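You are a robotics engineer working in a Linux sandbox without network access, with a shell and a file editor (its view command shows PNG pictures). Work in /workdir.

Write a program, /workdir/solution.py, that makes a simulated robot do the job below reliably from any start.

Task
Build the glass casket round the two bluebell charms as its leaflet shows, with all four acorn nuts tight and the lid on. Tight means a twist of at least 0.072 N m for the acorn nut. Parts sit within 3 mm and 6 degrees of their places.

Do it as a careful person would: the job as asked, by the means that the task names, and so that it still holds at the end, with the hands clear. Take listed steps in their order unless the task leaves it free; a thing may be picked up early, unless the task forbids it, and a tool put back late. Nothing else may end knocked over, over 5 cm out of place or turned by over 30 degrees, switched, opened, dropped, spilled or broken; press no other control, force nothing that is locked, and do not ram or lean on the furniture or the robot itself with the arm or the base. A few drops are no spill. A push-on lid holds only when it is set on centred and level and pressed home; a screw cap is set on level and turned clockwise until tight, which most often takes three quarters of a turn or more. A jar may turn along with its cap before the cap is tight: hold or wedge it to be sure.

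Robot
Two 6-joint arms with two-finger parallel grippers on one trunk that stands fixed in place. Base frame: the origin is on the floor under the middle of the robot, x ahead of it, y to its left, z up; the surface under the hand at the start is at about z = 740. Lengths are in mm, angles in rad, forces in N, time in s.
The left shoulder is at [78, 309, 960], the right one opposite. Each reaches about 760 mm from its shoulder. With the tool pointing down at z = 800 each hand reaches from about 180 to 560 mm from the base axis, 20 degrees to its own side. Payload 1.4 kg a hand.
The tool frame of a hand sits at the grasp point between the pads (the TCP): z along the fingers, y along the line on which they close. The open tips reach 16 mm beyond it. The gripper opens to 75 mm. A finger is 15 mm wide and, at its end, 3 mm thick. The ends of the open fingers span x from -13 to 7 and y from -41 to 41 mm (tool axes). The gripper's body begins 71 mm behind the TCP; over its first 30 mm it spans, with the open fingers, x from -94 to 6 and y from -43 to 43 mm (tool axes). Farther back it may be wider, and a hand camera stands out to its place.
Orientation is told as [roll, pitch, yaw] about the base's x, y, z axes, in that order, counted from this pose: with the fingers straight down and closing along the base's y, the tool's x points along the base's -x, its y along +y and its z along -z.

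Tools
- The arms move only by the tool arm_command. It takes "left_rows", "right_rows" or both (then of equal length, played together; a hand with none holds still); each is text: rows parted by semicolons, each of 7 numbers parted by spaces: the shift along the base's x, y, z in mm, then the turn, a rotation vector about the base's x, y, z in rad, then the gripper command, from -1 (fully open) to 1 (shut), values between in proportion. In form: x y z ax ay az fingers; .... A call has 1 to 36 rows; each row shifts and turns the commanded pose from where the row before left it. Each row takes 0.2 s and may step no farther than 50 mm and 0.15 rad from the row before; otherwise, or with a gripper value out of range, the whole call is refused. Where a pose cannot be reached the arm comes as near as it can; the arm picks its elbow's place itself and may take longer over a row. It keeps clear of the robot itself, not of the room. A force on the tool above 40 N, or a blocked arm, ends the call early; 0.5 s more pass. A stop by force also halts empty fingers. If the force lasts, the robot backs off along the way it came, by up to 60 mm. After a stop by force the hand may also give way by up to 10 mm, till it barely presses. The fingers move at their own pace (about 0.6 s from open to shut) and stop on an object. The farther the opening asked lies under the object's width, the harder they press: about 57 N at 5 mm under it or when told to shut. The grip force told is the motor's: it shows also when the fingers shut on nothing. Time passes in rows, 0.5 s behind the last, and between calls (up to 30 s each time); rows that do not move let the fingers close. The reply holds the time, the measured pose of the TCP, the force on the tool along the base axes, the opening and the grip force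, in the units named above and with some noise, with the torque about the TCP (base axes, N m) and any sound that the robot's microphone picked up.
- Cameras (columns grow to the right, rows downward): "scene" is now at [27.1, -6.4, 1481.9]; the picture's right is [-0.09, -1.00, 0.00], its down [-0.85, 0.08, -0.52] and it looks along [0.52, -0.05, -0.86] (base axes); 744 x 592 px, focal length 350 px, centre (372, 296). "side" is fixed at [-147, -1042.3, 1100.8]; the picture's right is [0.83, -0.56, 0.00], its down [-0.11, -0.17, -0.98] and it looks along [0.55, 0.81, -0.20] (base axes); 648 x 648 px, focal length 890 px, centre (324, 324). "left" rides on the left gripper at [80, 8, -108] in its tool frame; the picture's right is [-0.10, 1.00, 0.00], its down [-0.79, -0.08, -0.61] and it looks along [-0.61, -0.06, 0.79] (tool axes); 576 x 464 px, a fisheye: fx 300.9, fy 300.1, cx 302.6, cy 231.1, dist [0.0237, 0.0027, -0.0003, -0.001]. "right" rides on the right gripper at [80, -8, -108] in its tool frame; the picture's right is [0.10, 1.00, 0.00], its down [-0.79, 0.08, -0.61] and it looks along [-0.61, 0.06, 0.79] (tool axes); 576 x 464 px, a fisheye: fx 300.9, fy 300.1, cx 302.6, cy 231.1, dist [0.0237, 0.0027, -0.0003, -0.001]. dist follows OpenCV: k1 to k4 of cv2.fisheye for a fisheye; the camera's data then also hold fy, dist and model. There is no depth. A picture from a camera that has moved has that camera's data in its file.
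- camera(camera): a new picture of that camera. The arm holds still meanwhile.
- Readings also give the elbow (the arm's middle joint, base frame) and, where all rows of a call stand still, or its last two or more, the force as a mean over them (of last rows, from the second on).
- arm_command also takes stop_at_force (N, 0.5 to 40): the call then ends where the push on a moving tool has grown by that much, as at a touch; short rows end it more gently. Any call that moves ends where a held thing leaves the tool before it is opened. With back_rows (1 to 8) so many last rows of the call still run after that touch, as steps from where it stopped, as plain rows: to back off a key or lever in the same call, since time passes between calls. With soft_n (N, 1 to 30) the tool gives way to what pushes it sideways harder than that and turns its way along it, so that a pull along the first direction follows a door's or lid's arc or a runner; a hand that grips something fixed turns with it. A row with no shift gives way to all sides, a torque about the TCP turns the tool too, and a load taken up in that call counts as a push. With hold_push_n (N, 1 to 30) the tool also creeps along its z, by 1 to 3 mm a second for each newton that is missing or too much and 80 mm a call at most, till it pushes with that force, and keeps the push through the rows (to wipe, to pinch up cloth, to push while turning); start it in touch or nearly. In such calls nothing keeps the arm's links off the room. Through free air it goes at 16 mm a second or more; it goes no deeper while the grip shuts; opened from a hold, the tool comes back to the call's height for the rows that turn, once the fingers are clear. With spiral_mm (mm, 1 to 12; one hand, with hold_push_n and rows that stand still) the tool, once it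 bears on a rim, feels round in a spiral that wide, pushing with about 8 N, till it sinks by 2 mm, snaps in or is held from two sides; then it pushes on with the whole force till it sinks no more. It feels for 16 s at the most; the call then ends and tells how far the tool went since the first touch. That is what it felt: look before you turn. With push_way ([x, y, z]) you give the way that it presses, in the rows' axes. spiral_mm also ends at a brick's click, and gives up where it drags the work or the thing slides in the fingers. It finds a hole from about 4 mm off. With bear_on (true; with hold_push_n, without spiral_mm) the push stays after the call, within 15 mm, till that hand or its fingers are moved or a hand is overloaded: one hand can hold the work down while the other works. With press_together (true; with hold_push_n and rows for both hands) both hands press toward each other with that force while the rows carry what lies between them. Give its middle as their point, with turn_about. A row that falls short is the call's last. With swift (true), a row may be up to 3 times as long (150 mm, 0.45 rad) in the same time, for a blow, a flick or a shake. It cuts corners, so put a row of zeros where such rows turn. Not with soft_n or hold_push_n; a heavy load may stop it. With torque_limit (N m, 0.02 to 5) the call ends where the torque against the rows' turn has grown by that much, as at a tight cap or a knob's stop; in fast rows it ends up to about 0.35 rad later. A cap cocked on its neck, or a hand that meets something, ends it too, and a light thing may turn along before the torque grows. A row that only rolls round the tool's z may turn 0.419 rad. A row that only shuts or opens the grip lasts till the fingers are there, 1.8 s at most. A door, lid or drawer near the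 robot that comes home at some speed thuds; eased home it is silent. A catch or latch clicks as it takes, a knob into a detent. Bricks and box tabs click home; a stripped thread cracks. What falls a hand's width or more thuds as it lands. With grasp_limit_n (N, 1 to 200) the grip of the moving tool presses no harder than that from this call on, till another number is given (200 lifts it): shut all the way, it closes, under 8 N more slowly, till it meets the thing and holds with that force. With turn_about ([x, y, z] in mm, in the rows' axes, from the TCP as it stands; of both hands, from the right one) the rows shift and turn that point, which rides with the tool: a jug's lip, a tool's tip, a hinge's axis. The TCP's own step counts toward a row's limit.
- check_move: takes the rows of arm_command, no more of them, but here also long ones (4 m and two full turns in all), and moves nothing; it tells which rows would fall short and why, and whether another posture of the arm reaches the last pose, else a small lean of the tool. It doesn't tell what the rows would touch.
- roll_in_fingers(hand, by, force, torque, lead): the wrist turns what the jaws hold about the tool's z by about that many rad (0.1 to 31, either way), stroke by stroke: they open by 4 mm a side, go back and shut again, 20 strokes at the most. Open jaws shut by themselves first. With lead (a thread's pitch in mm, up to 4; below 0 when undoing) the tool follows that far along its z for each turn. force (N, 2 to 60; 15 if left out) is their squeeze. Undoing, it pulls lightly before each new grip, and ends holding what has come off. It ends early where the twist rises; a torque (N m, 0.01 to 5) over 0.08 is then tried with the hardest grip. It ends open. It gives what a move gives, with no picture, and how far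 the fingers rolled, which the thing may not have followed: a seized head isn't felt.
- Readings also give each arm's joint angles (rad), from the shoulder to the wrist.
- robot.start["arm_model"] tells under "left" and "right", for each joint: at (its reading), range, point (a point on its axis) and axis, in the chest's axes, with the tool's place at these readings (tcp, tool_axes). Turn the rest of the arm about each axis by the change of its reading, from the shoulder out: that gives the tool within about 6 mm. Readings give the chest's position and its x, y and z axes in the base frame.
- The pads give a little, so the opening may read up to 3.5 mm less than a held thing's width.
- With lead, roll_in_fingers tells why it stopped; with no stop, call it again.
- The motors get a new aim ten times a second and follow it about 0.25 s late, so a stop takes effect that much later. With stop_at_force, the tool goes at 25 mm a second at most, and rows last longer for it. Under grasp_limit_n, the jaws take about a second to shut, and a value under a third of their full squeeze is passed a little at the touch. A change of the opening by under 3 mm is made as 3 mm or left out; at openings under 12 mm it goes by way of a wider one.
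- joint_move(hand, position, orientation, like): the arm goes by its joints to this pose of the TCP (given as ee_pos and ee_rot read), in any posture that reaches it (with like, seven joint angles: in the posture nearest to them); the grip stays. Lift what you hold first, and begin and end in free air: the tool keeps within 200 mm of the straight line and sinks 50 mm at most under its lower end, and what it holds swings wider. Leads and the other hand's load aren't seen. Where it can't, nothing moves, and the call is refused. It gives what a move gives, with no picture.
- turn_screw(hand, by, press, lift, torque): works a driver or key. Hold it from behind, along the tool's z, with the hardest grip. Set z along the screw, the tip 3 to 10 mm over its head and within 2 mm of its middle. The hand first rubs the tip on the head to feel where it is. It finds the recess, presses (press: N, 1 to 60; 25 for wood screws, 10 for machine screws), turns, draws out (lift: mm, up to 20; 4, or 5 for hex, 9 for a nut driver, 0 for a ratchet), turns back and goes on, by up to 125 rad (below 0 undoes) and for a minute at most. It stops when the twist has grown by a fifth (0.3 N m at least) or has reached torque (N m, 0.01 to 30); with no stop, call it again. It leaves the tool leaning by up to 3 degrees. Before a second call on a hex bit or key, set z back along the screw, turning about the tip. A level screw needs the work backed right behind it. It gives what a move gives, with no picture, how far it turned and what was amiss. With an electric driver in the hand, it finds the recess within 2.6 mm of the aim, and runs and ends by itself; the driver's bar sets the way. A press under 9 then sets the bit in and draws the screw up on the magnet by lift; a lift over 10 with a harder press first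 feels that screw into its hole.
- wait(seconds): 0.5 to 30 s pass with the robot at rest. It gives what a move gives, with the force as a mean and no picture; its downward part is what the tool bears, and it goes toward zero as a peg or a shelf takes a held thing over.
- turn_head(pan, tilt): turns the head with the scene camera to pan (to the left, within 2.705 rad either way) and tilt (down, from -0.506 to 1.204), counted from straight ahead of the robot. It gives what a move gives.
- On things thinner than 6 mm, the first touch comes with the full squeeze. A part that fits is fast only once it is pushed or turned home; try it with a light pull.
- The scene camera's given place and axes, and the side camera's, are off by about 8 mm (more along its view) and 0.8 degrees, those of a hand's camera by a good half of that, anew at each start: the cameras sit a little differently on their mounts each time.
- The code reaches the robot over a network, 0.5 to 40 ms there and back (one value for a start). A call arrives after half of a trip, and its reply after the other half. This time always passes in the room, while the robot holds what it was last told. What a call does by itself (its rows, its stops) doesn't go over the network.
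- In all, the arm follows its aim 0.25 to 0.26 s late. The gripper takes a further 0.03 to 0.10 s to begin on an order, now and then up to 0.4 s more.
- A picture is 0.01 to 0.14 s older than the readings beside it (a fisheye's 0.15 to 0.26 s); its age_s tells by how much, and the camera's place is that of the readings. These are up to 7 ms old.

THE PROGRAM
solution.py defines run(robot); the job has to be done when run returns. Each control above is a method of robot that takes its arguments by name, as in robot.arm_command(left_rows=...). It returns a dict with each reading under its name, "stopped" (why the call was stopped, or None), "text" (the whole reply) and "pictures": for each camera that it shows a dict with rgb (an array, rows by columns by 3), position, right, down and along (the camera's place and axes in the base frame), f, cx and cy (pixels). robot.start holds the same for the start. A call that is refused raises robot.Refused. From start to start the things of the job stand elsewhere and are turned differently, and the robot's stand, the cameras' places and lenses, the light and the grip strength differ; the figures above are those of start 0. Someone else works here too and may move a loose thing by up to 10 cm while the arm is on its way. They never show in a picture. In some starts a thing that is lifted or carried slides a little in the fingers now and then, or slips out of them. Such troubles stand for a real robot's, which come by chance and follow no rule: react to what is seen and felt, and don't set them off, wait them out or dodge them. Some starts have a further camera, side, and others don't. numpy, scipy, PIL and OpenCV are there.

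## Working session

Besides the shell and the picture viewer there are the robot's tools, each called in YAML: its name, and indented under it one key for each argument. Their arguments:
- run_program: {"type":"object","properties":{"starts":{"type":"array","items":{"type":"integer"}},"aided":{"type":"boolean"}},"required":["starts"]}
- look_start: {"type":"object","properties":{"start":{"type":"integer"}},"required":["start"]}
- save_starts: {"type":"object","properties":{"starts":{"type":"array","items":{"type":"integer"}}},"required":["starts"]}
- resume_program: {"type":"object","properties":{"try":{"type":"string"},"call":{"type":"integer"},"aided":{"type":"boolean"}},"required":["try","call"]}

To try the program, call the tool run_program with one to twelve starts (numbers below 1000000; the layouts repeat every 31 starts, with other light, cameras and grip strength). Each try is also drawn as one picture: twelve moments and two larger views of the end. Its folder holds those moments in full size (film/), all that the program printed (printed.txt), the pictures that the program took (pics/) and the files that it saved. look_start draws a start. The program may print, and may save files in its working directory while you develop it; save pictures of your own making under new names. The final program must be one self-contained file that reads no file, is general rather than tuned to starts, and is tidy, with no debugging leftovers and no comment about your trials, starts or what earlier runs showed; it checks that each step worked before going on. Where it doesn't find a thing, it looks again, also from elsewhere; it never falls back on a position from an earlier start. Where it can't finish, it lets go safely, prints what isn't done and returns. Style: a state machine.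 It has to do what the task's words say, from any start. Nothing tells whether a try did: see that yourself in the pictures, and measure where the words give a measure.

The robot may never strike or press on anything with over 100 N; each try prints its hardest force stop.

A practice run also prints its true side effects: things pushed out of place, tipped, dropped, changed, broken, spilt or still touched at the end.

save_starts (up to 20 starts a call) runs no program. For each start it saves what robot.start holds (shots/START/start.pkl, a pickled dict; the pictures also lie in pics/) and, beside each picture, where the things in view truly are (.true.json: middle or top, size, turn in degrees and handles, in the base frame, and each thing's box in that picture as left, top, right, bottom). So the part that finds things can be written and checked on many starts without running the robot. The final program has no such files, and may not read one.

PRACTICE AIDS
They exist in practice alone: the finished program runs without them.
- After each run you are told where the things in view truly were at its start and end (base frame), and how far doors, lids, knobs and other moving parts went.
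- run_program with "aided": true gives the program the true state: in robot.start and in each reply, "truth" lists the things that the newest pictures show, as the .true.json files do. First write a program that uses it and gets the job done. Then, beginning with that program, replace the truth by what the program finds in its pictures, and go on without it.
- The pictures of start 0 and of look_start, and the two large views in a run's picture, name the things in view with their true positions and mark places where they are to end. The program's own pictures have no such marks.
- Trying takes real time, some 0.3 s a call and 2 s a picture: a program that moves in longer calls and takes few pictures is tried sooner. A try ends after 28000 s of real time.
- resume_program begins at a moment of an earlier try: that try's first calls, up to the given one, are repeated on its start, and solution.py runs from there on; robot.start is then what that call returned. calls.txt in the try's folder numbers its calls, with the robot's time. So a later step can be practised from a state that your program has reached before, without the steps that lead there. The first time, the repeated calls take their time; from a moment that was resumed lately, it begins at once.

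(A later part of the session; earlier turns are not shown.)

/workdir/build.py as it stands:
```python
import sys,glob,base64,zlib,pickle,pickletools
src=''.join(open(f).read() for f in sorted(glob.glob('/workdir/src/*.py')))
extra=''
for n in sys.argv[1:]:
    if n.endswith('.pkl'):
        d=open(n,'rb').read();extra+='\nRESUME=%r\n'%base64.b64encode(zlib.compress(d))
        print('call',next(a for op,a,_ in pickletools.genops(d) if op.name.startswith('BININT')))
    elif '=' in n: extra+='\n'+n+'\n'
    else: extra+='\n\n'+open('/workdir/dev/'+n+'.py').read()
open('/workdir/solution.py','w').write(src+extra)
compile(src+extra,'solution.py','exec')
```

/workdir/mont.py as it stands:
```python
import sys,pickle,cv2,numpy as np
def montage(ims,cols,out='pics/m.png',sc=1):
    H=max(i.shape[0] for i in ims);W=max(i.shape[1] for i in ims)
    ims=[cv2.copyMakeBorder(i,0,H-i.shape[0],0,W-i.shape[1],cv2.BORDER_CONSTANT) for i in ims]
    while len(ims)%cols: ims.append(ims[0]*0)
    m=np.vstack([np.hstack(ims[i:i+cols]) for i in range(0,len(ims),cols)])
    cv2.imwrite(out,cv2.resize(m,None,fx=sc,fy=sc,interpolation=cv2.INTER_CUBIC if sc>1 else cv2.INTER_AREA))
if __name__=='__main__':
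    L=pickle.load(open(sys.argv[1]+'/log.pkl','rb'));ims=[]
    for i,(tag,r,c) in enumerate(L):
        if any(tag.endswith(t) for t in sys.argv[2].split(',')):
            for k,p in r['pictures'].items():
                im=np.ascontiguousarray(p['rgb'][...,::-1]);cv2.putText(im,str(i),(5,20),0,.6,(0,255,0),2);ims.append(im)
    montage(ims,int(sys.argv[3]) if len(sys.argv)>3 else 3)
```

```bash
cd /workdir; cat src/e_scene.py src/f_sight.py src/f_small.py
```

```text
# ---------------------------------------------------------------- what is on the table

def centred(x, y, low, high):
    return (-x, -y, low), (x, y, high)


def pane_shape(half):
    shape = Shape()
    add_pane(shape, half)
    return shape


SHAPES = {"base": base_shape(), "rim": rim_shape(), "lid": lid_shape(), "cushion": cushion_shape(),
          "disc": disc_shape(), "bail": add_bail(Shape()), "charm": add_bail(disc_shape()),
          "nut": Turned(NUT_PROFILE), "rack": rack_shape((0, 0, 0, 0)),
          "long pane": pane_shape(54), "short pane": pane_shape(34)}
SOLIDS = {
    "base": [centred(65, 45, 0, FLOOR)] + [((x - 6, y - 6, 0), (x + 6, y + 6, POST_TOP)) for x, y in STUDS]
    + [((x - 2, y - 2, 0), (x + 2, y + 2, STUD_TOP)) for x, y in STUDS],
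    "rim": [centred(64, 44, 0, RIM_THICK)],
    "lid": [centred(56, 36, 0, 10), centred(7, 7, 0, 26)],
    "cushion": [centred(49, 29, 0, 12)],
    "charm": [centred(16.5, 7, 0, 8), centred(7, 16.5, 0, 8), centred(13, 13, 0, 11), ((0, -5, 2), (35, 5, 7))],
    "nut": [centred(6, 6, 0, 14), centred(3, 3, 0, 18)],
    "rack": [centred(65, 95, 0, BOARD)] + [((-29, y - 8, 0), (29, y + 8, 20)) for y in (-72, -24, 24, 72)],
    "long pane": [centred(54, 1.5, 0, PANE_HEIGHT)],
    "short pane": [centred(34, 1.5, 0, PANE_HEIGHT)],
    "rim board": [centred(70, 50, 0, BOARD), centred(62, 44, 0, RIM_REST)],
    "nut board": [centred(135, 35, 0, BOARD)],
}


class Thing:
    def __init__(self, kind, T, solids=None):
        self.kind, self.pose, self.anchor = kind, T, None
        self.solids = np.array(SOLIDS[kind] if solids is None else solids, float)
        self.parts = {}

    parts = {}

    @property
    def shape(self):
        if not self.parts:
            return SHAPES[self.kind]
        shape = Shape().join(SHAPES[self.kind], np.eye(4))
        for part, seat in self.parts.items():
            shape.join(part.shape, seat, edges=part.kind == "rim" or self.kind == "rack")
        return shape

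    def put(self, T):
        """Sets the pose of the thing and of the parts that it carries."""
        self.pose = T
        for part, seat in self.parts.items():
            part.pose = T @ seat

    @property
    def middle(self):
        return apply(self.pose, self.solids[0].mean(0))

    def corners(self):
        return apply(self.pose, box_corners(self.solids[:, 0].min(0), self.solids[:, 1].max(0)))

    @property
    def place(self):
        return self.pose[:3, 3]

    def distance(self, points):
        """How far each point is outside the thing."""
        local = apply(inv(self.pose), points)[:, None]
        outside = np.maximum(self.solids[:, 0] - local, local - self.solids[:, 1])
        return (norm(np.maximum(outside, 0), axis=2) + np.minimum(outside.max(2), 0)).min(1)

    def skin(self, pitch=9.0):
        """Points all over the thing's boxes, in its own frame."""
        grids = [itertools.product(*(np.linspace(a, b, int((b - a) / pitch) + 2) for a, b in zip(low, high)))
                 for low, high in self.solids]
        return np.array([point for grid in grids for point in grid])


class Scene:
    def __init__(self):
        self.things, self.outline = [], None

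    def add(self, kind, T, solids=None):
        self.things.append(Thing(kind, T, solids))
        return self.things[-1]

    def all(self, *kinds):
        return [thing for thing in self.things if thing.kind in kinds]

    def one(self, kind):
        return self.all(kind)[0]

    def free_around(self, points, ignore=()):
        """For points on the table, the distance to the nearest thing or edge."""
        inside = [cv2.pointPolygonTest(self.outline, (float(x), float(y)), True) for x, y in points]
        points = np.c_[points, np.full(len(points), TABLE + 4)]
        return np.min([inside] + [thing.distance(points) for thing in self.things if thing not in ignore], axis=0)

    def clearance(self, points, ignore=(), table=True):
        """The least distance of the points from the things and the table."""
        least = min(points[:, 2].min() - TABLE, 40) if table else 40
        for thing in self.things:
            if thing in ignore:
                continue
            corners = thing.corners()
            near = points[((points > corners.min(0) - least) & (points < corners.max(0) + least)).all(1)]
            if len(near):
                least = min(least, thing.distance(near).min())
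            if least <= 0:
                break
        return least


# ---------------------------------------------------------------- moving among the things

SPARE = 18.0


class Hand(Arm):
    """An arm that knows the scene and what it holds."""

    def __init__(self, rig, name):
        super().__init__(rig, name)
        self.scene, self.held, self.hold = rig.scene, None, None

    def points(self, gap=None):
        points = hand_points(self.gap if gap is None else gap)
        return points if self.held is None else np.vstack([points, apply(self.hold, self.held.skin())])

    def room(self, T, gap=None, ignore=(), table=True):
        return self.scene.clearance(apply(T, self.points(gap)), (*ignore, self.held), table)

    def way_room(self, goals):
        """The least clearance on the way that `swing` takes through the poses."""
        points, least = self.points(), 40
        joints = [inverse(self.side, T)[0] for T in (self.pose, *goals)]
        for q0, q1 in zip(joints, joints[1:]):
            for u in np.linspace(0, 1, int(abs(q1 - q0).max() / 0.04) + 3)[1:]:
                least = min(least, self.scene.clearance(apply(forward(self.side, q0 + (q1 - q0) * u), points), [self.held]))
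                if least < 0:
                    return least
        return least

    def within_reach(self, T):
        """The pose, drawn toward the shoulder as far as it has to be."""
        inward = -np.r_[unit(T[:2, 3] - shoulder(self.side)[:2]), 0]
        for _ in range(30):
            if inverse(self.side, T)[1] > SPARE:
                break
            T = shift(*4 * inward) @ T
        return T

    def raised(self, T, level):
        return self.within_reach(shift(z=max(level - apply(T, self.points())[:, 2].min(), 0)) @ T)

    def travel(self, goal):
        """Goes to a pose, over the things where the direct way is not clear."""
        other = self.rig.other(self)
        if not other.parked and not other.busy:
            other.park()
        self.parked = False
        self._route(goal)

    def _route(self, goal):
        wanted = min(20, self.room(self.pose) - 1.5, self.room(goal) - 1.5)
        ways = [[goal]] + [[self.raised(self.pose, level), self.raised(goal, level), goal]
                           for level in range(780, 961, 30)]
        way = next((way for way in ways if self.way_room(way) >= wanted
                    and (len(way) == 1 and norm(between(self.pose, goal)[:3]) < 60
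                         or self.way_room_aloft(way) >= 18)), None)
        way = way or max(ways[2:], key=self.way_room)
        if not self.aim_known and self.room(self.pose) < 12 and len(way) > 1:
            self.glide(way[0], pace=20, hold=0)
        if self.room(self.pose) >= 12:
            self.regain_aim()
        stopped = self.swing(way, pace=36 if self.held is None else 24)
        if self.held is not None:
            self.held.put(self.pose @ self.hold)
        if stopped:
            raise Trouble("the %s arm was stopped: %s" % (self.name, stopped))

    def way_room_aloft(self, way):
        """The least clearance on the long stretch of a way."""
        start, end = (self.pose, way[0]) if len(way) == 1 else way[:2]
        points, (q0, q1) = self.points(), (inverse(self.side, T)[0] for T in (start, end))
        return min(self.scene.clearance(apply(forward(self.side, q0 + (q1 - q0) * u), points), [self.held])
                   for u in np.linspace(0, 1, int(abs(q1 - q0).max() / 0.04) + 3))

    def park(self):
        self._route(hand_pose((230, 470 * self.side, 970), 0.7 * self.side))
        self.parked = True

    parked = busy = False

    def viewpoint(self, target, turn=0.0, tilt=0.0, lean=0.0, distance=90.0, aside=(15, 0)):
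        """A clear pose within reach, near the one asked for, from which the camera sees the target."""
        for more_tilt, more_distance in sorted(itertools.product(np.arange(0, 0.9, 0.1), range(0, 160, 15)),
                                               key=lambda more: more[0] * 150 + more[1]):
            for less_turn in (1, 0.7, 0.4, 0):
                T = hand_pose((0, 0, 0), self.azimuth(target) + turn * less_turn, tilt + more_tilt, lean)
                T[:3, 3] = target - T[:3, :3] @ (*aside, distance + more_distance)
                if self.spare(T) > SPARE and self.distance(T[:3, 3]) > 170 and self.room(T) > 20:
                    return T
        raise Trouble("the %s hand finds no place to look from" % self.name)


# ---------------------------------------------------------------- finding the large parts again

def in_sight(view, thing, share=0.55, within=300):
    eye = apply(inv(thing.pose), view.pose[:3, 3])
    return norm(eye) < within and len(edge_pixels(view, thing.shape, thing.pose)[0]) > share * len(thing.shape.edges(eye)[0])


RESTING = (20, 20, 0.2, 0.002, 0.002, 0.15)


def sight(rig, view, thing, span=12, least=0.3):
    """Fits a part that stands level on the table or its board, and learns from it. Tells whether it was found."""
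    shape, held = thing.shape, view.arm.held
    clear = view if held is None else view.without(held.corners())
    fit = search(clear, shape, thing.pose, span)
    if fit.score < least or slant(fit.pose) > 12 * DEG:
        return False
    thing.anchor = rig.learn(view, fit, TABLE + RIM_REST * (thing.kind == "rim"), thing.anchor)
    for other in rig.scene.things:
        if other.anchor is not None:
            other.put(flat(*rig.anchors[other.anchor]))
    clear.pose = view.pose
    thing.put(levelled(refine([clear], shape, fit.pose, RESTING, 3, thing.pose).pose))
    return True


CALIBRATION_VIEWS = ((0, 0.3, 0, 130), (-0.9, 0.1, 0.2, 110), (-1.8, 0, -0.2, 90), (-0.7, 0.7, 0, 80), (0, -0.4, 0.1, 80),
                     (0.6, 0.6, -0.1, 90), (1.8, 0.1, 0.2, 90), (1.0, -0.3, -0.2, 80), (0, 0, 0, 70))


def calibrate(rig, arm, things):
    """Looks at known parts from many sides, to learn the arm's errors and its camera's seat."""
    things = sorted(things, key=lambda thing: arm.distance(thing.place))
    views = []
    for k, (turn, tilt, lean, distance) in enumerate(CALIBRATION_VIEWS):
        target = things[0] if tilt < 0 else things[k % len(things)]
        arm.travel(arm.viewpoint(target.place + (0, 0, 15), turn, tilt, lean, distance + 40 * (k < 2)))
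        views.append(arm.look())
        if k == 1:
            arm.find_mount(views)
        for view in views if k == 1 else views[-1:] if k > 1 else ():
            for thing in things:
                view.pose = arm.true(view.q, view.slack) @ arm.mount
                if in_sight(view, thing):
                    sight(rig, view, thing, 45 if k < 4 else 15)
    arm.find_mount(views)


# ---------------------------------------------------------------- finding charms and nuts from close by

def span_of(view, place, mm):
    return int(mm * view.focal[0] / norm(place - view.pose[:3, 3])) + 2


def levels_at(scene, place, margin):
    """The heights at which a small thing may lie there: on the table, on the nuts' board, or either."""
    local = [abs(apply(inv(board.pose), place)[:2]) - board.solids[0, 1, :2] for board in scene.all("nut board")]
    outside = min((side.max() for side in local), default=0)
    return [TABLE] * bool(outside > -margin) + [TABLE + BOARD] * bool(outside < margin)


def bail_merit(view, T):
    """How well the picture shows a dark bail where a charm at pose T would have it."""
    points, uv, _, normal = edge_pixels(view, SHAPES["bail"], T)
    if len(points) < 4:
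        return 0.0
    core = np.c_[np.minimum(points[:, 0], BAIL[0]), 0 * points[:, 0], points[:, 2]]
    inside, outside = (view.sample(view.pixel(apply(T, core + (points - core) * k))[None])[0] for k in (0.45, 1.7))
    darker = np.log((outside[:, 1:].sum(1) + 8) / (inside[:, 1:].sum(1) + 8))
    return np.clip(darker, -0.2, 0.45).sum() / 20


def fit_charm(views, place, levels, spread=15):
    """A charm lying near that place, level or leaning on something. The last view counts most."""
    view, disc = views[-1], SHAPES["disc"]
    guesses = [flat(*place[:2], z, 0) for z in levels]
    level = best(refine([view], disc, T, RESTING, 4) for T in slide(view, disc, guesses, span_of(view, place, spread), True))
    if level.pose is None:
        return level
    middle, leaning = apply(level.pose, (0, 0, 5)), []
    for a in np.arange(8) * np.pi / 4:
        start = pose(rot(rz(a)[:, 0] * 20 * DEG), view.on_level(view.pixel(middle), TABLE + 11)) @ shift(z=-5)
        leaning.append(refine(views, disc, start, (20, 20, 1, 0.1, 0.1, 0.01), 6))
    leaning = best(fit for fit in leaning if 6 * DEG < slant(fit.pose) < 40 * DEG)
    rival = np.mean([refine([v], disc, level.pose, RESTING, 4).score for v in views])
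    fit, free = (leaning, (20, 20, 0.2, 0.004, 0.004, 0.1)) if leaning.score > rival + 0.02 else (level, RESTING)
    turns = [fit.pose @ pose(rz(a)) for a in np.arange(0, 360, 3) * DEG]
    merits = [np.mean([bail_merit(v, T) for v in views]) for T in turns]
    fit = refine([view], SHAPES["charm"], turns[np.argmax(merits)], free, 3)
    fit.bail = max(merits)
    return fit


def lying(place, yaw, level):
    """Pose of a nut that lies with its middle at that place and its dome toward yaw."""
    return pose(rz(yaw) @ ry(np.pi / 2), (*place[:2], level + 6.45)) @ shift(z=-NUT_MIDDLE)


NUT_MIDDLE = 7.0


def outline_match(view, T, span):
    """Slides a nut's outline over the brass in the picture. Gives the match and the shift in pixels."""
    outline = cv2.convexHull(view.pixel(apply(T, SHAPES["nut"].skin)).astype(np.float32))[:, 0]
    corner, size = np.floor(outline.min(0)) - 4, np.ptp(outline, axis=0).astype(int) + 10
    fine = np.zeros(4 * size[::-1], np.uint8)
    cv2.fillConvexPoly(fine, np.round(((outline - corner + 0.5) * 4 - 0.5) * 8).astype(np.int32), 255, shift=3)
    inside = cv2.resize(fine, size, interpolation=cv2.INTER_AREA).astype(np.float32) / 255
    around = cv2.dilate(inside, cv2.getStructuringElement(cv2.MORPH_ELLIPSE, (7, 7))) - inside
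    grid = np.dstack(np.meshgrid(*(corner[i] - span + np.arange(size[i] + 2 * span) for i in (0, 1))))
    brass = np.clip((view.sample(grid)[..., 0] - 34) / 12, -1, 1) * view.shows(grid)
    match = cv2.matchTemplate(brass.astype(np.float32), inside - 0.7 * around, cv2.TM_CCORR) / (inside + 0.7 * around).sum()
    away = norm(np.indices(match.shape) - span, axis=0) / span
    y, x = np.unravel_index((match - 0.1 * away ** 2 - (away > 1)).argmax(), match.shape)
    return match[y, x], np.array([x, y]) - span


def hole_merit(view, T):
    """Where the flat end of a nut at pose T faces the camera: whether its dark hole is there."""
    facing = np.clip((unit(T[:3, 3] - view.pose[:3, 3]) @ T[:3, 2] - 0.1) / 0.3, 0, 1)
    spots = [(x, y, 0.8) for x in (-1, 0, 1) for y in (-1, 0, 1)] + list(SHAPES["nut"].skin[40:160:4] * (0.6, 0.6, 1))
    light = view.sample(view.pixel(apply(T, spots))[None])[0].sum(1)
    return facing * np.clip((0.55 - np.sort(light[:9])[2] / (np.percentile(light[9:], 75) + 1)) / 0.2, -1, 1)


def fit_nut(views, place, levels, spread=15):
    """A nut lying or standing near that place, in a few views. The last one gives the pose."""
    brass, fits = [view.brass() for view in views], []
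    for level in levels:
        for T in [flat(*place[:2], level, 0)] + [lying(place, yaw, level) for yaw in np.arange(16) * np.pi / 8]:
            middle, poses, score = apply(T, (0, 0, NUT_MIDDLE)), [], 0
            for view, yellow in zip(views, brass):
                match, move = outline_match(yellow, T, span_of(view, middle, spread))
                poses.append(shift(*(view.on_level(view.pixel(middle) + move, middle[2]) - middle)) @ T)
                score += (match + 0.1 * hole_merit(view, poses[-1])) / len(views)
            fits.append((score, poses))
    finer = []
    for score, poses in sorted(fits, key=lambda fit: -fit[0])[:6]:
        free = (20, 20, 0.02, 0.002, 0.002, 0.002 if slant(poses[0]) < 0.5 else 0.12)
        parts = [refine([view], SHAPES["nut"], T, free, 3) for view, T in zip(brass, poses)]
        score += np.mean([part.score + 0.1 * hole_merit(view, part.pose) for view, part in zip(views, parts)])
        apart = between(parts[0].pose @ shift(z=NUT_MIDDLE), parts[-1].pose @ shift(z=NUT_MIDDLE))
        finer.append(Fit(parts[-1].pose, score - 0.03 * max(norm(apart[:3]) - 2, 0) - 0.3 * max(abs(apart[5]) - 0.1, 0)))
    return best(finer)
```

```bash
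cd /workdir; cat src/g_handling.py src/h_worker.py dev/dbg.py dev/x8.py
```

```text
# ---------------------------------------------------------------- ways to hold the parts

TIP_CORNERS = np.array([(6.7, 0, 16.8), (-4.2, 0, 16.2)])
TILTS = np.arange(-20, 46, 5) * DEG
QUARTERS = np.arange(4) * np.pi / 2
HALVES = QUARTERS[::2]


class Grip:
    """The tool's pose on a thing, with the width between the pads and the opening to come in with."""

    def __init__(self, point, yaw, tilt, depth, floor, width, opening, force, cost=0.0):
        T = hand_pose((0, 0, 0), yaw, tilt)
        T[:3, 3] = point - T[:3, :3] @ (1, 0, 16.5 - depth)
        T[2, 3] += max(floor - apply(T, TIP_CORNERS)[:, 2].min(), 0)
        self.pose, self.tilt, self.width, self.opening, self.force, self.cost = T, tilt, width, opening, force, cost


def grips(thing):
    if thing.kind == "base":
        return [Grip((x, y, 47), yaw, tilt, 12, 0, 12, 34, 60, abs(tilt) * 10)
                for x, y in STUDS for yaw in QUARTERS for tilt in TILTS]
    if thing.kind == "cushion":
        return [Grip((0, 0, 7), yaw, tilt, 4, 4, 58, 75, 14, abs(tilt - 0.1) * 10) for yaw in HALVES for tilt in TILTS]
    if thing.kind == "charm":
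        return [Grip((0, 0, 5), yaw + turn, tilt, 2.5, 2.5, 34, 46, 25, abs(tilt) * 10 + abs(turn) * 2)
                for yaw in HALVES for turn in np.arange(-45, 46, 15) * DEG for tilt in TILTS]
    if thing.kind == "lid":
        return [Grip((0, 0, 21), yaw, tilt, 7, 12, 14, 34, 40, abs(tilt) * 10)
                for yaw in np.arange(12) * np.pi / 6 for tilt in TILTS]
    if thing.kind == "rim":
        return [Grip((0, y, 2), yaw, tilt, 6, -7, 13, 30, 60, abs(tilt) * 10)
                for y in (37.5, -37.5) for yaw in HALVES for tilt in TILTS]
    if thing.kind == "nut":
        return upright_nut_grips(TILTS) if slant(thing.pose) < 0.5 else lying_nut_grips()
    return [Grip((0, 0, PANE_HEIGHT - 7), yaw, tilt, 8, 0, 3, 20, 50, abs(tilt) * 10) for yaw in HALVES for tilt in TILTS]


def upright_nut_grips(tilts):
    return [Grip((0, 0, 5), yaw, tilt, 3.2, 1.8, 12.8, 26, 30, abs(tilt) * 10)
            for yaw in np.arange(24) * np.pi / 12 for tilt in tilts]


def lying_nut_grips():
    """Grips across a lying nut. `pointing` tells how far the fingers lean toward its flat end."""
    choices = []
    for yaw, skew, tilt in itertools.product(HALVES, np.arange(-80, 81, 20) * DEG, np.arange(-35, 46, 5) * DEG):
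        width = 12.8 * np.cos(skew) + 16 * abs(np.sin(skew))
        grip = Grip((0, 0, 6.4), yaw + skew, tilt, 5.6, 0.8, 12.8, width + 14, 30, abs(tilt) * 4 + abs(skew) * 15)
        grip.skew, grip.pointing = skew, -tilt * np.cos(yaw)
        if abs(skew) < 0.01:
            grip.pose[0, 3] -= apply(grip.pose, TIP_CORNERS)[:, 0].min() + NUT_MIDDLE - 0.6 if grip.pointing > 0.2 else 2
        grip.pose = inv(lying((0, 0), 0, 0)) @ grip.pose
        choices.append(grip)
    return choices


class Plan:
    def __init__(self, arm, grip, target, cost):
        self.arm, self.grip, self.target, self.cost = arm, grip, target, cost


def reach_cost(arm, T):
    spare = arm.spare(T)
    return np.inf if spare < 8 or arm.distance(T[:3, 3]) < 130 else max(45 - spare, 0) ** 2 / 150


def room_cost(scene, T, gap, thing):
    """How tight it is for the hand to come down to a pose."""
    points = apply(T, hand_points(gap))
    ignore = [thing, *thing.parts]
    room = min(scene.clearance(points + (0, 0, z), ignore, table=False) for z in (0, 12, 30))
    room = min(room, apply(T, BODY_POINTS)[:, 2].min() - TABLE - 2)
    return np.inf if room < 0.5 else max(7 - room, 0) ** 2 / 4


def plan(rig, thing, targets, choices=None, arms=None):
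    """The best arm and grip to bring a thing to one of the targets (pose, cost), or None."""
    chosen, least, picks = None, np.inf, []
    for arm, grip in itertools.product(arms or rig.arms, grips(thing) if choices is None else choices):
        picks.append((grip.cost + reach_cost(arm, thing.pose @ grip.pose), arm, grip))
    for cost, arm, grip in sorted(picks, key=lambda pick: pick[0]):
        if cost >= least:
            break
        cost += room_cost(rig.scene, thing.pose @ grip.pose, grip.opening, thing)
        if cost >= least:
            continue
        ends = [(cost + extra + reach_cost(arm, target @ grip.pose), target)
                for target, extra in (targets(grip) if callable(targets) else targets) if cost + extra < least]
        for total, target in sorted(ends, key=lambda end: end[0])[:12]:
            if total < least:
                total += room_cost(rig.scene, target @ grip.pose, grip.width + 6, thing)
            if total < least:
                chosen, least = Plan(arm, grip, target, total), total
    return chosen


# ---------------------------------------------------------------- picking up and setting down

def above(arm, T, height):
    return arm.within_reach(shift(z=height) @ T)


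def grasp(arm, thing, grip, within=(1.5, 1.5, 1.0)):
    """Comes down on a thing from just above, and shuts the hand on it."""
    goal = thing.pose @ grip.pose
    if arm.glide(shift(z=3) @ goal, hold=1):
        raise Trouble("the hand met something over the " + thing.kind)
    arm.settle(goal, within, 1.0 * DEG, 5)
    gap = arm.shut(grip.force)
    if not grip.width - 5 < gap < grip.opening - 6:
        release(arm, grip.opening)
        raise Trouble("the fingers missed the " + thing.kind)
    hold = inv(arm.pose) @ thing.pose
    hold[1, 3] -= apply(hold, grip.pose[:3, 3])[1]
    arm.held, arm.hold, arm.width, thing.anchor = thing, hold, gap, None


def release(arm, opening, rise=45):
    if arm.held is not None:
        arm.held.put(arm.pose @ arm.hold)
    arm.held = None
    arm.open_to(opening)
    arm.glide(above(arm, arm.pose, rise), pace=15)


def press_down(arm, goal, press=3.0, follow=True):
    """Lowers the hand toward the goal, and on until it bears on something. Tells how far above the goal that is."""
    if arm.pose[2, 3] - goal[2, 3] > 6:
        arm.glide(shift(z=3) @ goal, pace=6, hold=1)
    for _ in range(12):
        before = arm.pose
        move = (goal[:3, 3] - before[:3, 3]) * follow
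        arm.nudge((*np.clip(move[:2], -1, 1), -3), hold=1)
        if arm.reading[2, 3] - arm.aim[2, 3] > 4 + press and before[2, 3] - arm.pose[2, 3] < 0.8:
            break
    return arm.pose[2, 3] - goal[2, 3]


# ---------------------------------------------------------------- fetching and seating parts

class Lost(Trouble):
    """A part is not where it was last seen."""

    def __init__(self, thing, why="is not where it was"):
        super().__init__("the %s %s" % (thing.kind, why))
        self.thing = thing


GRID = np.array(list(itertools.product(range(160, 620, 12), range(-480, 481, 12))), float)


class Worker(Rig):
    """Handles single parts, looking before each grasp and each fit."""

    @property
    def base(self):
        return self.scene.one("base")

    def carrier(self, thing):
        return next((other for other in self.scene.things if thing in other.parts), None)

    def nearest_arm(self, place):
        return min(self.arms, key=lambda arm: arm.distance(place))

    def study(self, thing):
        """Looks at a charm or nut from two sides."""
        arm, views = self.nearest_arm(thing.middle), []
        for turn in (0.7, -0.9):
            arm.travel(arm.viewpoint(thing.middle, turn, distance=55, aside=(0, 0)))
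            views.append(arm.look())
            self.fit_small(views, thing, 25 if len(views) == 1 else 8)
        thing.studied = True

    def fit_small(self, views, thing, spread):
        levels = levels_at(self.scene, thing.middle, spread)
        fit = (fit_nut if thing.kind == "nut" else fit_charm)(views, thing.middle, levels, spread)
        if fit.score < (0.55 if thing.kind == "nut" else 0.18):
            raise Lost(thing)
        thing.pose = fit.pose

    def confirm(self, view, thing):
        """Corrects a part's pose by a look from just above it."""
        before, carrier = thing.pose, self.carrier(thing)
        if carrier is not None:
            found = sight(self, view, carrier)
            fit = refine([view], thing.shape, thing.pose, (2, 0.3, 0.05, 0.01, 0.002, 0.005), 4, axes=thing.pose[:3, :3])
            thing.pose, found = fit.pose, found and fit.score > 0.25
        elif thing.kind == "nut":
            match, move = outline_match(view.brass(), thing.pose, span_of(view, thing.middle, 6))
            sight_line = view.ray(view.pixel(thing.middle) + move) @ view.pose[:3, :3].T
            miss = np.cross(sight_line, np.cross(view.pose[:3, 3] - thing.middle, sight_line))
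            thing.pose, found = shift(*miss[:2]) @ thing.pose, match > 0.35
        elif thing.kind == "charm":
            start = slide(view, thing.shape, [thing.pose], span_of(view, thing.middle, 6), True)
            fit = best(refine([view], thing.shape, T, (20, 20, 0.2, 0.002, 0.002, 0.03), 3) for T in start)
            found = fit.score > 0.18
            thing.pose = fit.pose if found else thing.pose
        else:
            found = sight(self, view, thing, 25)
        if not found:
            raise Lost(thing)
        return norm(thing.place - before[:3, 3])

    def fetch(self, thing, plan):
        """Picks a part up the way that the plan says, and lifts it clear."""
        arm, grip = plan.arm, plan.grip
        arm.grip = 1 - grip.opening / 37.5
        for _ in range(3):
            arm.travel(above(arm, thing.pose @ grip.pose, 28 if thing.kind in ("nut", "charm") else 42))
            if self.confirm(arm.look(), thing) < 8:
                break
        grasp(arm, thing, grip)
        carrier = self.carrier(thing)
        if carrier is not None:
            del carrier.parts[thing]
            carrier.anchor = None
        arm.glide(above(arm, arm.pose, 35), pace=10)
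        self.still_held(arm)
        return arm

    def still_held(self, arm):
        if arm.gap < arm.width - min(3, 0.6 * arm.width):
            thing, arm.held = arm.held, None
            raise Lost(thing, "slipped out of the fingers")

    def check_hold(self, arm, view):
        """Corrects the pose of the held part in the fingers."""
        self.still_held(arm)
        thing, T = arm.held, arm.pose @ arm.hold
        if "pane" in thing.kind:
            return
        spread = {"nut": (2, 0.3, 0.15, 0.002, 0.02, 0.002), "charm": (2, 0.5, 0.3, 0.01, 0.03, 0.03)}
        fit = refine([view.brass() if thing.kind == "nut" else view], thing.shape, T,
                     spread.get(thing.kind, (3, 1, 3, 0.03, 0.05, 0.02)), 6, axes=arm.pose[:3, :3])
        say('   hold', thing.kind, fit.score, fit.count, dif(arm.hold, inv(arm.pose) @ fit.pose))
        if fit.score > 0.2:
            arm.hold = inv(arm.pose) @ fit.pose

    def set_down(self, arm, target, opening):
        """Sets the held part on the table."""
        thing = arm.held
        arm.travel(above(arm, target @ inv(arm.hold), 25))
        self.still_held(arm)
        say('   down', press_down(arm, target @ inv(arm.hold), 0))
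        release(arm, opening)
        thing.studied = False

    def line_up(self, arm, seat, height, within):
        """Brings the held part to that height over its seat in the casket, by looks."""
        def goal(z):
            return shift(z=z) @ self.base.pose @ seat @ inv(arm.hold)

        arm.travel(arm.within_reach(goal(height + 14)))
        for k in range(4):
            view = arm.look()
            if not sight(self, view, self.base, 12 if k == 0 else 5, 0.25):
                raise Lost(self.base)
            self.check_hold(arm, view)
            miss = between(arm.pose @ arm.hold, goal(height) @ arm.hold)
            say('   miss', miss[:3], miss[3:] / DEG)
            if k and norm(miss[:2]) < within and abs(miss[5]) < within / 60:
                break
            if k == 0:
                arm.glide(goal(height + 1), pace=6, hold=1)
            arm.settle(goal(height), (0.6 * within, 0.6 * within, 1.5), within / 90, 8)
            arm.send([], hold=1)
        return goal(0)

    def seat(self, arm, seat, entry, within, press=3.0):
        """Fits the held part to its seat. `entry` is how far above it the part begins to go in."""
        for _ in range(3):
            goal = self.line_up(arm, seat, entry + 2, within)
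            self.base.anchor = None
            short = press_down(arm, shift(z=max(entry - 4, 0)) @ goal) + max(entry - 4, 0)
            say('   entry', short, dif(goal, arm.pose))
            if short > entry - 1.5:
                arm.send([], hold=3, hold_push_n=4, spiral_mm=3)
                say('   spiral', dif(goal, arm.pose))
            elif short > 1.5:
                press_down(arm, goal, press)
            say('   end', dif(goal, arm.pose))
            if arm.pose[2, 3] - goal[2, 3] < min(2, entry * 0.6):
                return
            arm.glide(shift(z=entry + 14) @ goal, pace=6)
        raise Trouble("the %s does not go to its seat" % arm.held.kind)

    def spots(self, thing, radius, arms, count=8):
        """Free places on the table, near these arms' shoulders, with what speaks against each."""
        free = self.scene.free_around(GRID, [thing])
        reach = np.max([norm(GRID - shoulder(arm.side)[:2], axis=1) for arm in arms], axis=0)
        near = np.min([norm(GRID - shoulder(arm.side)[:2], axis=1) for arm in arms], axis=0)
        cost = np.maximum(reach - 380, 0) / 25 + np.maximum(260 - near, 0) / 25 + np.maximum(radius + 25 - free, 0) / 5
        cost[free < radius] = np.inf
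        found = []
        for _ in range(count):
            i = cost.argmin()
            if cost[i] < np.inf:
                found.append((GRID[i], cost[i]))
                cost[norm(GRID - GRID[i], axis=1) < 30] = np.inf
        return found
import pickle, time, traceback, io, base64, zlib
np.set_printoptions(precision=2, suppress=True, linewidth=170)
LOG=[]
CALLS=[0]
def say(*a): print('[%d]'%CALLS[0],*[np.round(x,2) if isinstance(x,(float,np.floating)) else x for x in a])
def show(T): return '(%.1f %.1f %.1f yaw %.1f slant %.1f)'%(*T[:3,3],heading(T)/DEG,slant(T)/DEG)
def dif(A,B):
    e=between(A,B);return '(%.2f %.2f %.2f | %.2f %.2f %.2f)'%(*e[:3],*e[3:]/DEG)
class Spy:
    def __init__(s,r): s.r=r; s.start=r.start; s.Refused=r.Refused; s.last_truth=None; s.see(r.start)
    def see(s,rep):
        if rep.get('truth'): s.last_truth=rep['truth']
    def __getattr__(s,n):
        def f(**k):
            CALLS[0]+=1
            rep=getattr(s.r,n)(**k); s.see(rep)
            if rep.get('stopped'): say('STOP',n,rep['stopped'])
            if 'sound' in rep.get('text','') or 'hear' in rep.get('text',''): say('SOUND',[l for l in rep['text'].split('\n') if 'sound' in l or 'hear' in l])
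            return rep
        return f
_look=Arm.look
def look(self,*a,**k):
    v=_look(self,*a,**k); v.index=CALLS[0]
    LOG.append(dict(index=v.index,arm=self.name,q=v.q,slack=v.slack,gap=v.gap,pose=v.pose,tool=self.pose,mount=self.mount,errors=self.errors.copy(),lens={k:x for k,x in v.picture.items()},
        things=[(t.kind,t.pose.copy()) for t in self.scene.things],hold=self.hold,truth=self.rig.robot.last_truth))
    LOG[-1]['lens']['rgb']=cv2.imencode('.png',v.rgb)[1]
    return v
Arm.look=look
def dump(): pickle.dump(LOG,open('log.pkl','wb'))
class _P(pickle.Pickler):
    def persistent_id(s,o):
        if isinstance(o,type) and globals().get(o.__name__) is o: return o.__name__
        if isinstance(o,Spy): return '!robot'
        if isinstance(o,View): return '!none'
def checkpoint(name,obj):
    f=io.BytesIO();_P(f).dump((CALLS[0],obj));open('ck_%s.pkl'%name,'wb').write(f.getvalue());say('CHECKPOINT',name)
def restore(robot,data=None):
    class U(pickle.Unpickler):
        def persistent_load(s,i): return robot if i=='!robot' else None if i=='!none' else globals()[i]
    CALLS[0],obj=U(io.BytesIO(data or zlib.decompress(base64.b64decode(RESUME)))).load();return obj
def truth_of(robot,name): return [t for t in robot.last_truth if t['name']==name]
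def truth_survey(rig):
    robot=rig.robot;sc=rig.scene
    for a in rig.arms: a.swing([hand_pose((230,470*a.side,970),.7*a.side)]);a.parked=True
    rig.call('turn_head',pan=0,tilt=.95);robot.camera(camera='scene')
    for n,k,z in(('casket base','base',740),('casket rim','rim',757),('casket lid','lid',740),('velvet cushion','cushion',740),('casket rim','rim board',740),('acorn board','nut board',740)):
        for t in truth_of(robot,n): sc.add(k,flat(*t['centre'][:2],z,(t['yaw']+90*(k=='nut board'))*DEG))
    ps=sorted(truth_of(robot,'long pane')+truth_of(robot,'short pane'),key=lambda t:t['centre'][0])
    c=np.mean([t['centre'] for t in ps],0);R=sc.add('rack',flat(*c[:2],740,ps[0]['yaw']*DEG))
    for k,t in enumerate(ps): R.parts[sc.add(t['name'],R.pose@shift(0,(k-1.5)*48,8))]=shift(0,(k-1.5)*48,8)
    for t in truth_of(robot,'bluebell charm'):
        T=flat(*t['centre'][:2],t['centre'][2]-6,t['yaw']*DEG+np.pi/2);sc.add('charm',T)
    for t in truth_of(robot,'acorn nut'):
        sc.add('nut',shift(*t['centre'])@pose(rz(t['yaw']*DEG)@rx(t['tilt']*DEG))@shift(z=-9))
def guarded(f):
    def run(robot):
        t0=time.time()
        try: f(Spy(robot))
        except Exception: traceback.print_exc();print(traceback.format_exc()[-1500:])
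        finally: dump();say('real time',time.time()-t0)
    return run
MOVES=[]
_send=Arm.send
def send(self,aims,hold=2,**o):
    q0=self.q;r=_send(self,aims,hold,**o)
    MOVES.append(dict(call=CALLS[0],arm=self.name,known=self.aim_known,q0=q0,q=self.q,qa=inverse(self.side,self.aim)[0],n=len(aims),hold=hold,force=self.force,pose=self.pose,gap=self.gap,opt=o));return r
Arm.send=send
_dump=dump
def dump(): _dump();pickle.dump(MOVES,open('moves.pkl','wb'))
_sight=sight
def sight(rig,view,thing,*a,**k):
    old=thing.pose;an=thing.anchor;r=_sight(rig,view,thing,*a,**k)
    if not QUIET or not r: say('sight',view.arm.name,thing.kind,r,dif(old,thing.pose),an,thing.anchor)
    return r
QUIET=False
def P(p): say('plan',p.arm.name,'tilt',p.grip.tilt/DEG,'cost',p.cost,show(p.target));return p
@guarded
def run(robot):
    w=restore(robot);w.__class__=Worker;sc=w.scene;sc.outline=np.float32([(305,390),(305,-900),(850,-900),(850,390)])
    B=w.base;C=sc.one('cushion');R=sc.one('rack')
    for t in sc.things: t.parts={}
    w.levels=[a[2] for a in w.anchors]
    ps=sc.all('long pane','short pane');R.parts={p:shift(0,(k-1.5)*48,8) for k,p in enumerate(ps)};R.put(R.pose)
    M=sc.one('rim').pose@inv(flat(586,-115,757,-81*DEG))
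    for t in sc.all('nut','charm','nut board','rim board'): t.pose=M@t.pose
    p=P(plan(w,C,[(B.pose@flat(0,0,FLOOR,d),0) for d in HALVES]));seat=inv(B.pose)@p.target
    a=w.fetch(C,p);w.seat(a,seat,2.3,.6);release(a,66,60);B.parts[C]=seat
    v=a.look();sight(w,v,B);f=refine([v],C.shape,C.pose,(2,2,.5,.01,.01,.02),4);say('cushion',f.score,dif(C.pose,f.pose))
    ways=(1,-1)
    for ch,x in zip(sc.all('charm'),(1,-1)):
        w.study(ch);say('charm',show(ch.pose))
        p=P(plan(w,ch,[(B.pose@flat(x*RECESS,-.7*s,FLOOR+RECESS_FLOOR,s*np.pi/2),0) for s in ways]));seat=inv(B.pose)@p.target;ways=(np.sign(seat[1,0]),)
        a=w.fetch(ch,p);w.seat(a,seat,2.3,.7);release(a,40,60);B.parts[ch]=seat
        v=a.look();sight(w,v,B);f=refine([v],ch.shape,ch.pose,(2,2,.3,.01,.01,.05),4);say('charm',f.score,dif(ch.pose,f.pose))
    checkpoint('charms',w)
```

```bash
cd /workdir; cat lib.py; for i in 1 2 3 4; do echo "--- x$i"; cat dev/x$i.py; done; ls runs
```

```text
import glob,pickle,json,sys,os,time
for f in sorted(glob.glob('/workdir/src/*.py')): exec(compile(open(f).read(),f,'exec'))
np.set_printoptions(precision=2,suppress=True,linewidth=170)
from mont import montage
def show(T): return '(%.1f %.1f %.1f yaw %.1f slant %.1f)'%(*T[:3,3],heading(T)/DEG,slant(T)/DEG)
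_logs={}
def logof(run):
    if run not in _logs: _logs[run]={e['index']:e for e in pickle.load(open(f'/workdir/runs/{run}/log.pkl','rb'))}
    return _logs[run]
def getview(run,i):
    e=logof(run)[i]
    if 'rgb' not in e['lens']: return oldview(run,i)
    v=View({**e['lens'],'rgb':cv2.imdecode(e['lens']['rgb'],1)});v.pose=e['pose'];v.e=e;v.gap=e['gap'];v.tool=e['tool'];v.index=i
    v.things={}
    for k,T in e['things']: v.things.setdefault(k,[]).append(T)
    for s in gripper_solids(e['gap']): v.hide(apply(inv(e['mount']),s))
    return v
def dif(A,B):
    e=between(A,B);return '(%.2f %.2f %.2f | %.2f %.2f %.2f)'%(*e[:3],*e[3:]/DEG)
def bgr(v): return np.ascontiguousarray(v.rgb[...,::-1])
def sheet(run,idx,cols=3,sc=1):
    ims=[]
    for i in idx or logof(run):
        a=bgr(getview(run,i));cv2.putText(a,str(i),(5,22),0,.7,(0,0,255),2);ims.append(a)
    montage(ims,cols,sc=sc)
def picfile(run,i):
    calls=[l.split() for l in open(f'/workdir/runs/{run}/calls.txt')];cams=[int(c[0]) for c in calls if 'camera' in c]
    fs=sorted([f for f in glob.glob(f'/workdir/runs/{run}/pics/*.png') if int(os.path.basename(f).split('_')[0])>0],key=lambda f:int(os.path.basename(f).split('_')[0]))
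    if len(fs)==len(cams): return fs[cams.index(i)]
    p=logof(run)[i]['lens']['position']
    return min(fs,key=lambda f:norm(np.array(json.load(open(f[:-4]+'.json')).get('position',(0,0,0)))-p))
def oldview(run,i):
    e=logof(run)[i];f=picfile(run,i)
    v=View({**e['lens'],'rgb':np.ascontiguousarray(cv2.imread(f)[...,::-1])});v.pose=e['pose'];v.e=e
    if 'mount' in e:
        v.gap=e['gap']
        for s in gripper_solids(e['gap']): v.hide(apply(inv(e['mount']),s))
    return v
def zoom(v,box,s,gain=1.3):
    x0,y0,x1,y1=box
    a=cv2.warpAffine(np.ascontiguousarray(v.rgb[...,::-1]),np.array([[1/s,0,x0],[0,1/s,y0]]),(int((x1-x0)*s),int((y1-y0)*s)),flags=cv2.INTER_CUBIC|cv2.WARP_INVERSE_MAP)
    return (255*(a/255.)**(1/gain)).astype(np.uint8)
def dots(a,uv,box,s,col,r=1):
    for u in np.reshape(uv,(-1,2)): cv2.circle(a,tuple(np.round((u-box[:2])*s*8).astype(int)),int(8*r),col,-1,cv2.LINE_AA,3)
def draw(v,shape,T,s=None,box=None,gain=1.3,W=750):
    P,uv,t,n=edge_pixels(v,shape,T);off,st=nearest_edges(v,uv,t,n,2,1)
    box=np.array((*(uv.min(0)-10),*(uv.max(0)+10)) if box is None else box,float)
    s=s or W/max(box[2]-box[0],(box[3]-box[1])*1.3)
    a=zoom(v,box,s,gain);ok=(abs(off)<.7)&(st>0);dots(a,uv[ok],box,s,(0,255,0));dots(a,uv[~ok],box,s,(0,0,255));return a
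--- x1
def low(T): return apply(T,[(0,41,16),(0,-41,16),(95,0,-108),(-94,43,-71),(-94,-43,-71)])[:,2].min()
def run(robot):
    robot=Spy(robot);rig=Rig(robot);rng=np.random.default_rng(1)
    for a in rig.arms: a.swing([hand_pose((250,450*a.side,980),.5*a.side)])
    robot.camera(camera='scene');tr={t['name']:t for t in robot.last_truth}
    P={n:flat(*tr[n]['centre'][:2],z,tr[n]['yaw']*DEG) for n,z in(('casket base',740),('casket rim',757.6),('casket lid',740),('velvet cushion',740))}
    c=np.mean([t['centre'] for t in robot.last_truth if t['name'] in('long pane','short pane')],0);P['rack']=flat(*c[:2],740,tr['long pane']['yaw']*DEG)
    S={'casket base':base_shape(),'casket rim':rim_shape(),'casket lid':lid_shape(),'velvet cushion':cushion_shape(),'rack':rack_shape()}
    A={};data=[]
    for a,names in((rig.left,['casket base','velvet cushion','rack']),(rig.right,['casket base','casket rim','casket lid'])):
        k=0;views=[]
        while k<40:
            t=P[names[k%3]][:3,3]
            T=hand_pose((0,0,0),a.azimuth(t)+rng.uniform(-2,2),rng.uniform(-.5,.8),rng.uniform(-.3,.3))
            T[:3,3]=t-T[:3,:3]@[rng.uniform(-10,40),rng.uniform(-20,20),rng.uniform(70,130)]
            if a.spare(T)<18 or low(T)<830 or T[0,3]>640 or T[0,3]<260: continue
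            q0,q1=a.q,a.motors(T)
            if min(low(forward(a.side,q0+(q1-q0)*u)) for u in np.linspace(0,1,9))<825: continue
            a.swing([T]);v=a.look();views.append(v);k+=1
            if k==3: say('mount',a.find_mount(views),untwist(inv(nominal_mount(a.side))@a.mount))
            if k<4: continue
            for n in names:
                G=inv(v.pose)@P[n]
                if len(edge_pixels(v,S[n],G)[0])<.6*len(S[n].edges(inv(G)[:3,3])[0]) or norm(G[:3,3])>280: continue
                t0=time.time();f=search(v,S[n],G,40 if k<8 else 10)
                if f.score<.35: say('bad',n,f.score);continue
                E=untwist(inv(P[n])@v.pose@f.T);old=A.get(n);t1=time.time()
                A[n]=rig.learn(v,f,P[n][2,3],old);P[n]=flat(*rig.anchors[A[n]]);data.append((a.name,v.q,v.slack,f.T,f.information,n,v.index))
                say(a.name,n[-5:],f.score,E[:3],E[3:]/DEG,A[n],t1-t0,time.time()-t1,'lag',a.reading[:3,3]-a.aim[:3,3])
        say('mount',a.find_mount(views),untwist(inv(nominal_mount(a.side))@a.mount));say(a.errors[:13]/DEG,a.errors[13:16],a.errors[16:]/DEG)
        a.swing([hand_pose((250,450*a.side,980),.5*a.side)])
    for n in P: say(n,show(P[n]))
    pickle.dump((data,{a.name:a.mount for a in rig.arms},P),open('data.pkl','wb'));dump()
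--- x2
_sight=sight
def sight(rig,view,thing,*a,**k):
    old=thing.pose;t0=time.time();an=thing.anchor;r=_sight(rig,view,thing,*a,**k);say(view.arm.name,thing.kind,r,dif(old,thing.pose),an,thing.anchor,time.time()-t0);return r
def touch(rig,a,p,yaw,tilt):
    a.travel(hand_pose(np.r_[p,TABLE+16+40],yaw,tilt));a.open_to(20)
    def tip(): return apply(a.pose,[(6.7,12,16.5),(6.7,-12,16.5),(-4.2,12,16),(-4.2,-12,16)])[:,2].min()-TABLE
    a.nudge((0,0,6-tip()))
    out=[]
    for i in range(9):
        a.nudge((0,0,-2.5),hold=1);out.append((tip(),a.aim[2,3]-a.reading[2,3]))
    say(a.name,'touch',np.array(out).T);a.look()
    a.nudge((0,0,50))
@guarded
def run(robot):
    rig=Rig(robot);truth_survey(rig);sc=rig.scene
    for t in sc.things: say(t.kind,show(t.pose))
    calibrate(rig,rig.left,sc.all('base','cushion','rack'))
    calibrate(rig,rig.right,sc.all('base','rim','lid'))
    for t in sc.all('base','cushion','rack','rim','lid'): say(t.kind,show(t.pose))
    checkpoint('cal',rig)
    touch(rig,rig.right,(360,60),.8,0)
    touch(rig,rig.right,(360,60),.8,.6)
    touch(rig,rig.left,(360,60),-.7,0)
    touch(rig,rig.left,(360,60),-.7,.6)
--- x3
def fetch(rig,thing,targets):
    t0=time.time();p=plan(rig,thing,targets);a,g=p.arm,p.grip
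    say('plan',thing.kind,a.name,'tilt',g.tilt/DEG,'cost',p.cost,show(p.target),time.time()-t0)
    a.grip=1-g.opening/37.5
    a.travel(above(a,thing.pose@g.pose,45));sight(rig,a.look(),thing)
    grasp(a,thing,g);say('gap',a.gap,'at',dif(thing.pose@g.pose,a.pose))
    return p
def inhand(a,v):
    f=search(v,a.held.shape,a.pose@a.hold,10);say('in hand',f.score,f.count,dif(a.pose@a.hold,f.pose),show(f.pose));return f
@guarded
def run(robot):
    rig=restore(robot);sc=rig.scene
    B=sc.one('base');C=sc.one('cushion')
    p=fetch(rig,B,[flat(362,85,740,heading(B.pose)+d) for d in (0,)]);a=p.arm
    a.nudge((0,0,40));say('gap',a.gap,a.force);a.hold=inv(a.pose)@inhand(a,a.look()).pose
    goal=p.target@inv(a.hold)
    a.travel(above(a,goal,35));inhand(a,a.look())
    say('lower',lower(a,goal,5));release(a,30);B.pose=flat(*B.place[:2],740,heading(B.pose));sight(rig,a.look(),B)
    checkpoint('base',rig)
    p=fetch(rig,C,[B.pose@flat(0,0,FLOOR,d) for d in (0,np.pi)]);a=p.arm
    a.nudge((0,0,40));say('gap',a.gap,a.force);inhand(a,a.look())
    rel=inv(B.pose)@p.target
    a.travel(above(a,p.target@inv(a.hold),70));v=a.look();sight(rig,v,B);inhand(a,v)
    a.glide(above(a,B.pose@rel@inv(a.hold),15));v=a.look();sight(rig,v,B);inhand(a,v)
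    say('lower',lower(a,B.pose@rel@inv(a.hold),5));release(a,66,60);v=a.look();sight(rig,v,B)
    f=search(v,C.shape,B.pose@rel,10);say('cushion',f.score,dif(B.pose@rel,f.pose))
    C.pose=B.pose@rel
    checkpoint('cushion',rig)
--- x4
def inhand(a,v,spread=FREE):
    f=refine([v],a.held.shape,a.pose@a.hold,spread,6);say('in hand',f.score,f.count,dif(a.pose@a.hold,f.pose));return f
@guarded
def run(robot):
    rig=restore(robot);sc=rig.scene
    B=sc.one('base');C=sc.one('cushion');R=sc.one('rack');B.parts={C:flat(0,0,FLOOR,np.pi)}
    ps=sc.all('long pane','short pane');R.parts={p:shift(0,(k-1.5)*48,8) for k,p in enumerate(ps)};R.put(R.pose)
    P=ps[1];seat=flat(0,-37,FLOOR,0)
    p=plan(rig,P,[B.pose@seat@flat(0,0,0,d) for d in (0,np.pi)]);a,g=p.arm,p.grip;seat=inv(B.pose)@p.target
    say('plan',a.name,'tilt',g.tilt/DEG,'cost',p.cost,show(p.target))
    a.grip=1-g.opening/37.5
    a.travel(above(a,P.pose@g.pose,45));v=a.look();sight(rig,v,R)
    f=refine([v],P.shape,P.pose,(2,2,.1,.02,.02,.005),4);say('pane',f.score,f.count,dif(P.pose,f.pose))
    grasp(a,P,g);say('gap',a.gap,'at',dif(P.pose@g.pose,a.pose));del R.parts[P];a.look()
    a.nudge((0,0,40));say('gap',a.gap,a.force);v=a.look();sight(rig,v,R);inhand(a,v)
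    up=POST_TOP-FLOOR
    a.travel(above(a,B.pose@seat@inv(a.hold),up+30));v=a.look();sight(rig,v,B);inhand(a,v)
    checkpoint('over',(rig,P,seat))
    a.glide(above(a,B.pose@seat@inv(a.hold),up+4));v=a.look();sight(rig,v,B);inhand(a,v)
    say(a.settle(above(a,B.pose@seat@inv(a.hold),up+2),(.3,.3,1.5),.25*DEG,10),dif(above(a,B.pose@seat@inv(a.hold),up),a.pose))
    v=a.look();sight(rig,v,B);inhand(a,v);say(dif(above(a,B.pose@seat@inv(a.hold),up),a.pose))
    for i in range(4):
        a.nudge((0,0,-3),hold=1);say(dif(above(a,B.pose@seat@inv(a.hold),up),a.pose),a.force)
    v=a.look();sight(rig,v,B)
    a.send([],hold=3,hold_push_n=3,spiral_mm=3);print(rig.reply['text'])
    say(dif(above(a,B.pose@seat@inv(a.hold),up),a.pose),a.force)
    v=a.look();sight(rig,v,B)
003_start3
004_start3
005_start3
006_start3
006_start8
007_start8
008_start8
009_start8
010_start8
011_start18
011_start3
011_start8
012_start3
013_start3
014_start3
015_start31
015_start32
015_start33
015_start34
015_start35
015_start36
015_start37
015_start38
015_start39
015_start40
015_start41
016_start13
016_start31
016_start38
017_start3
018_start3
```

```bash
cd /workdir; sed -i 's/    w.levels=\[a\[2\] for a in w.anchors\]/    w.levels=[a[2] for a in w.anchors];w._solve()/' dev/x8.py; python3 build.py dbg x8 runs/013_start3/ck_base.pkl; python3 - <<'E'
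import pickle,pickletools
E
```

```text
call 63
```

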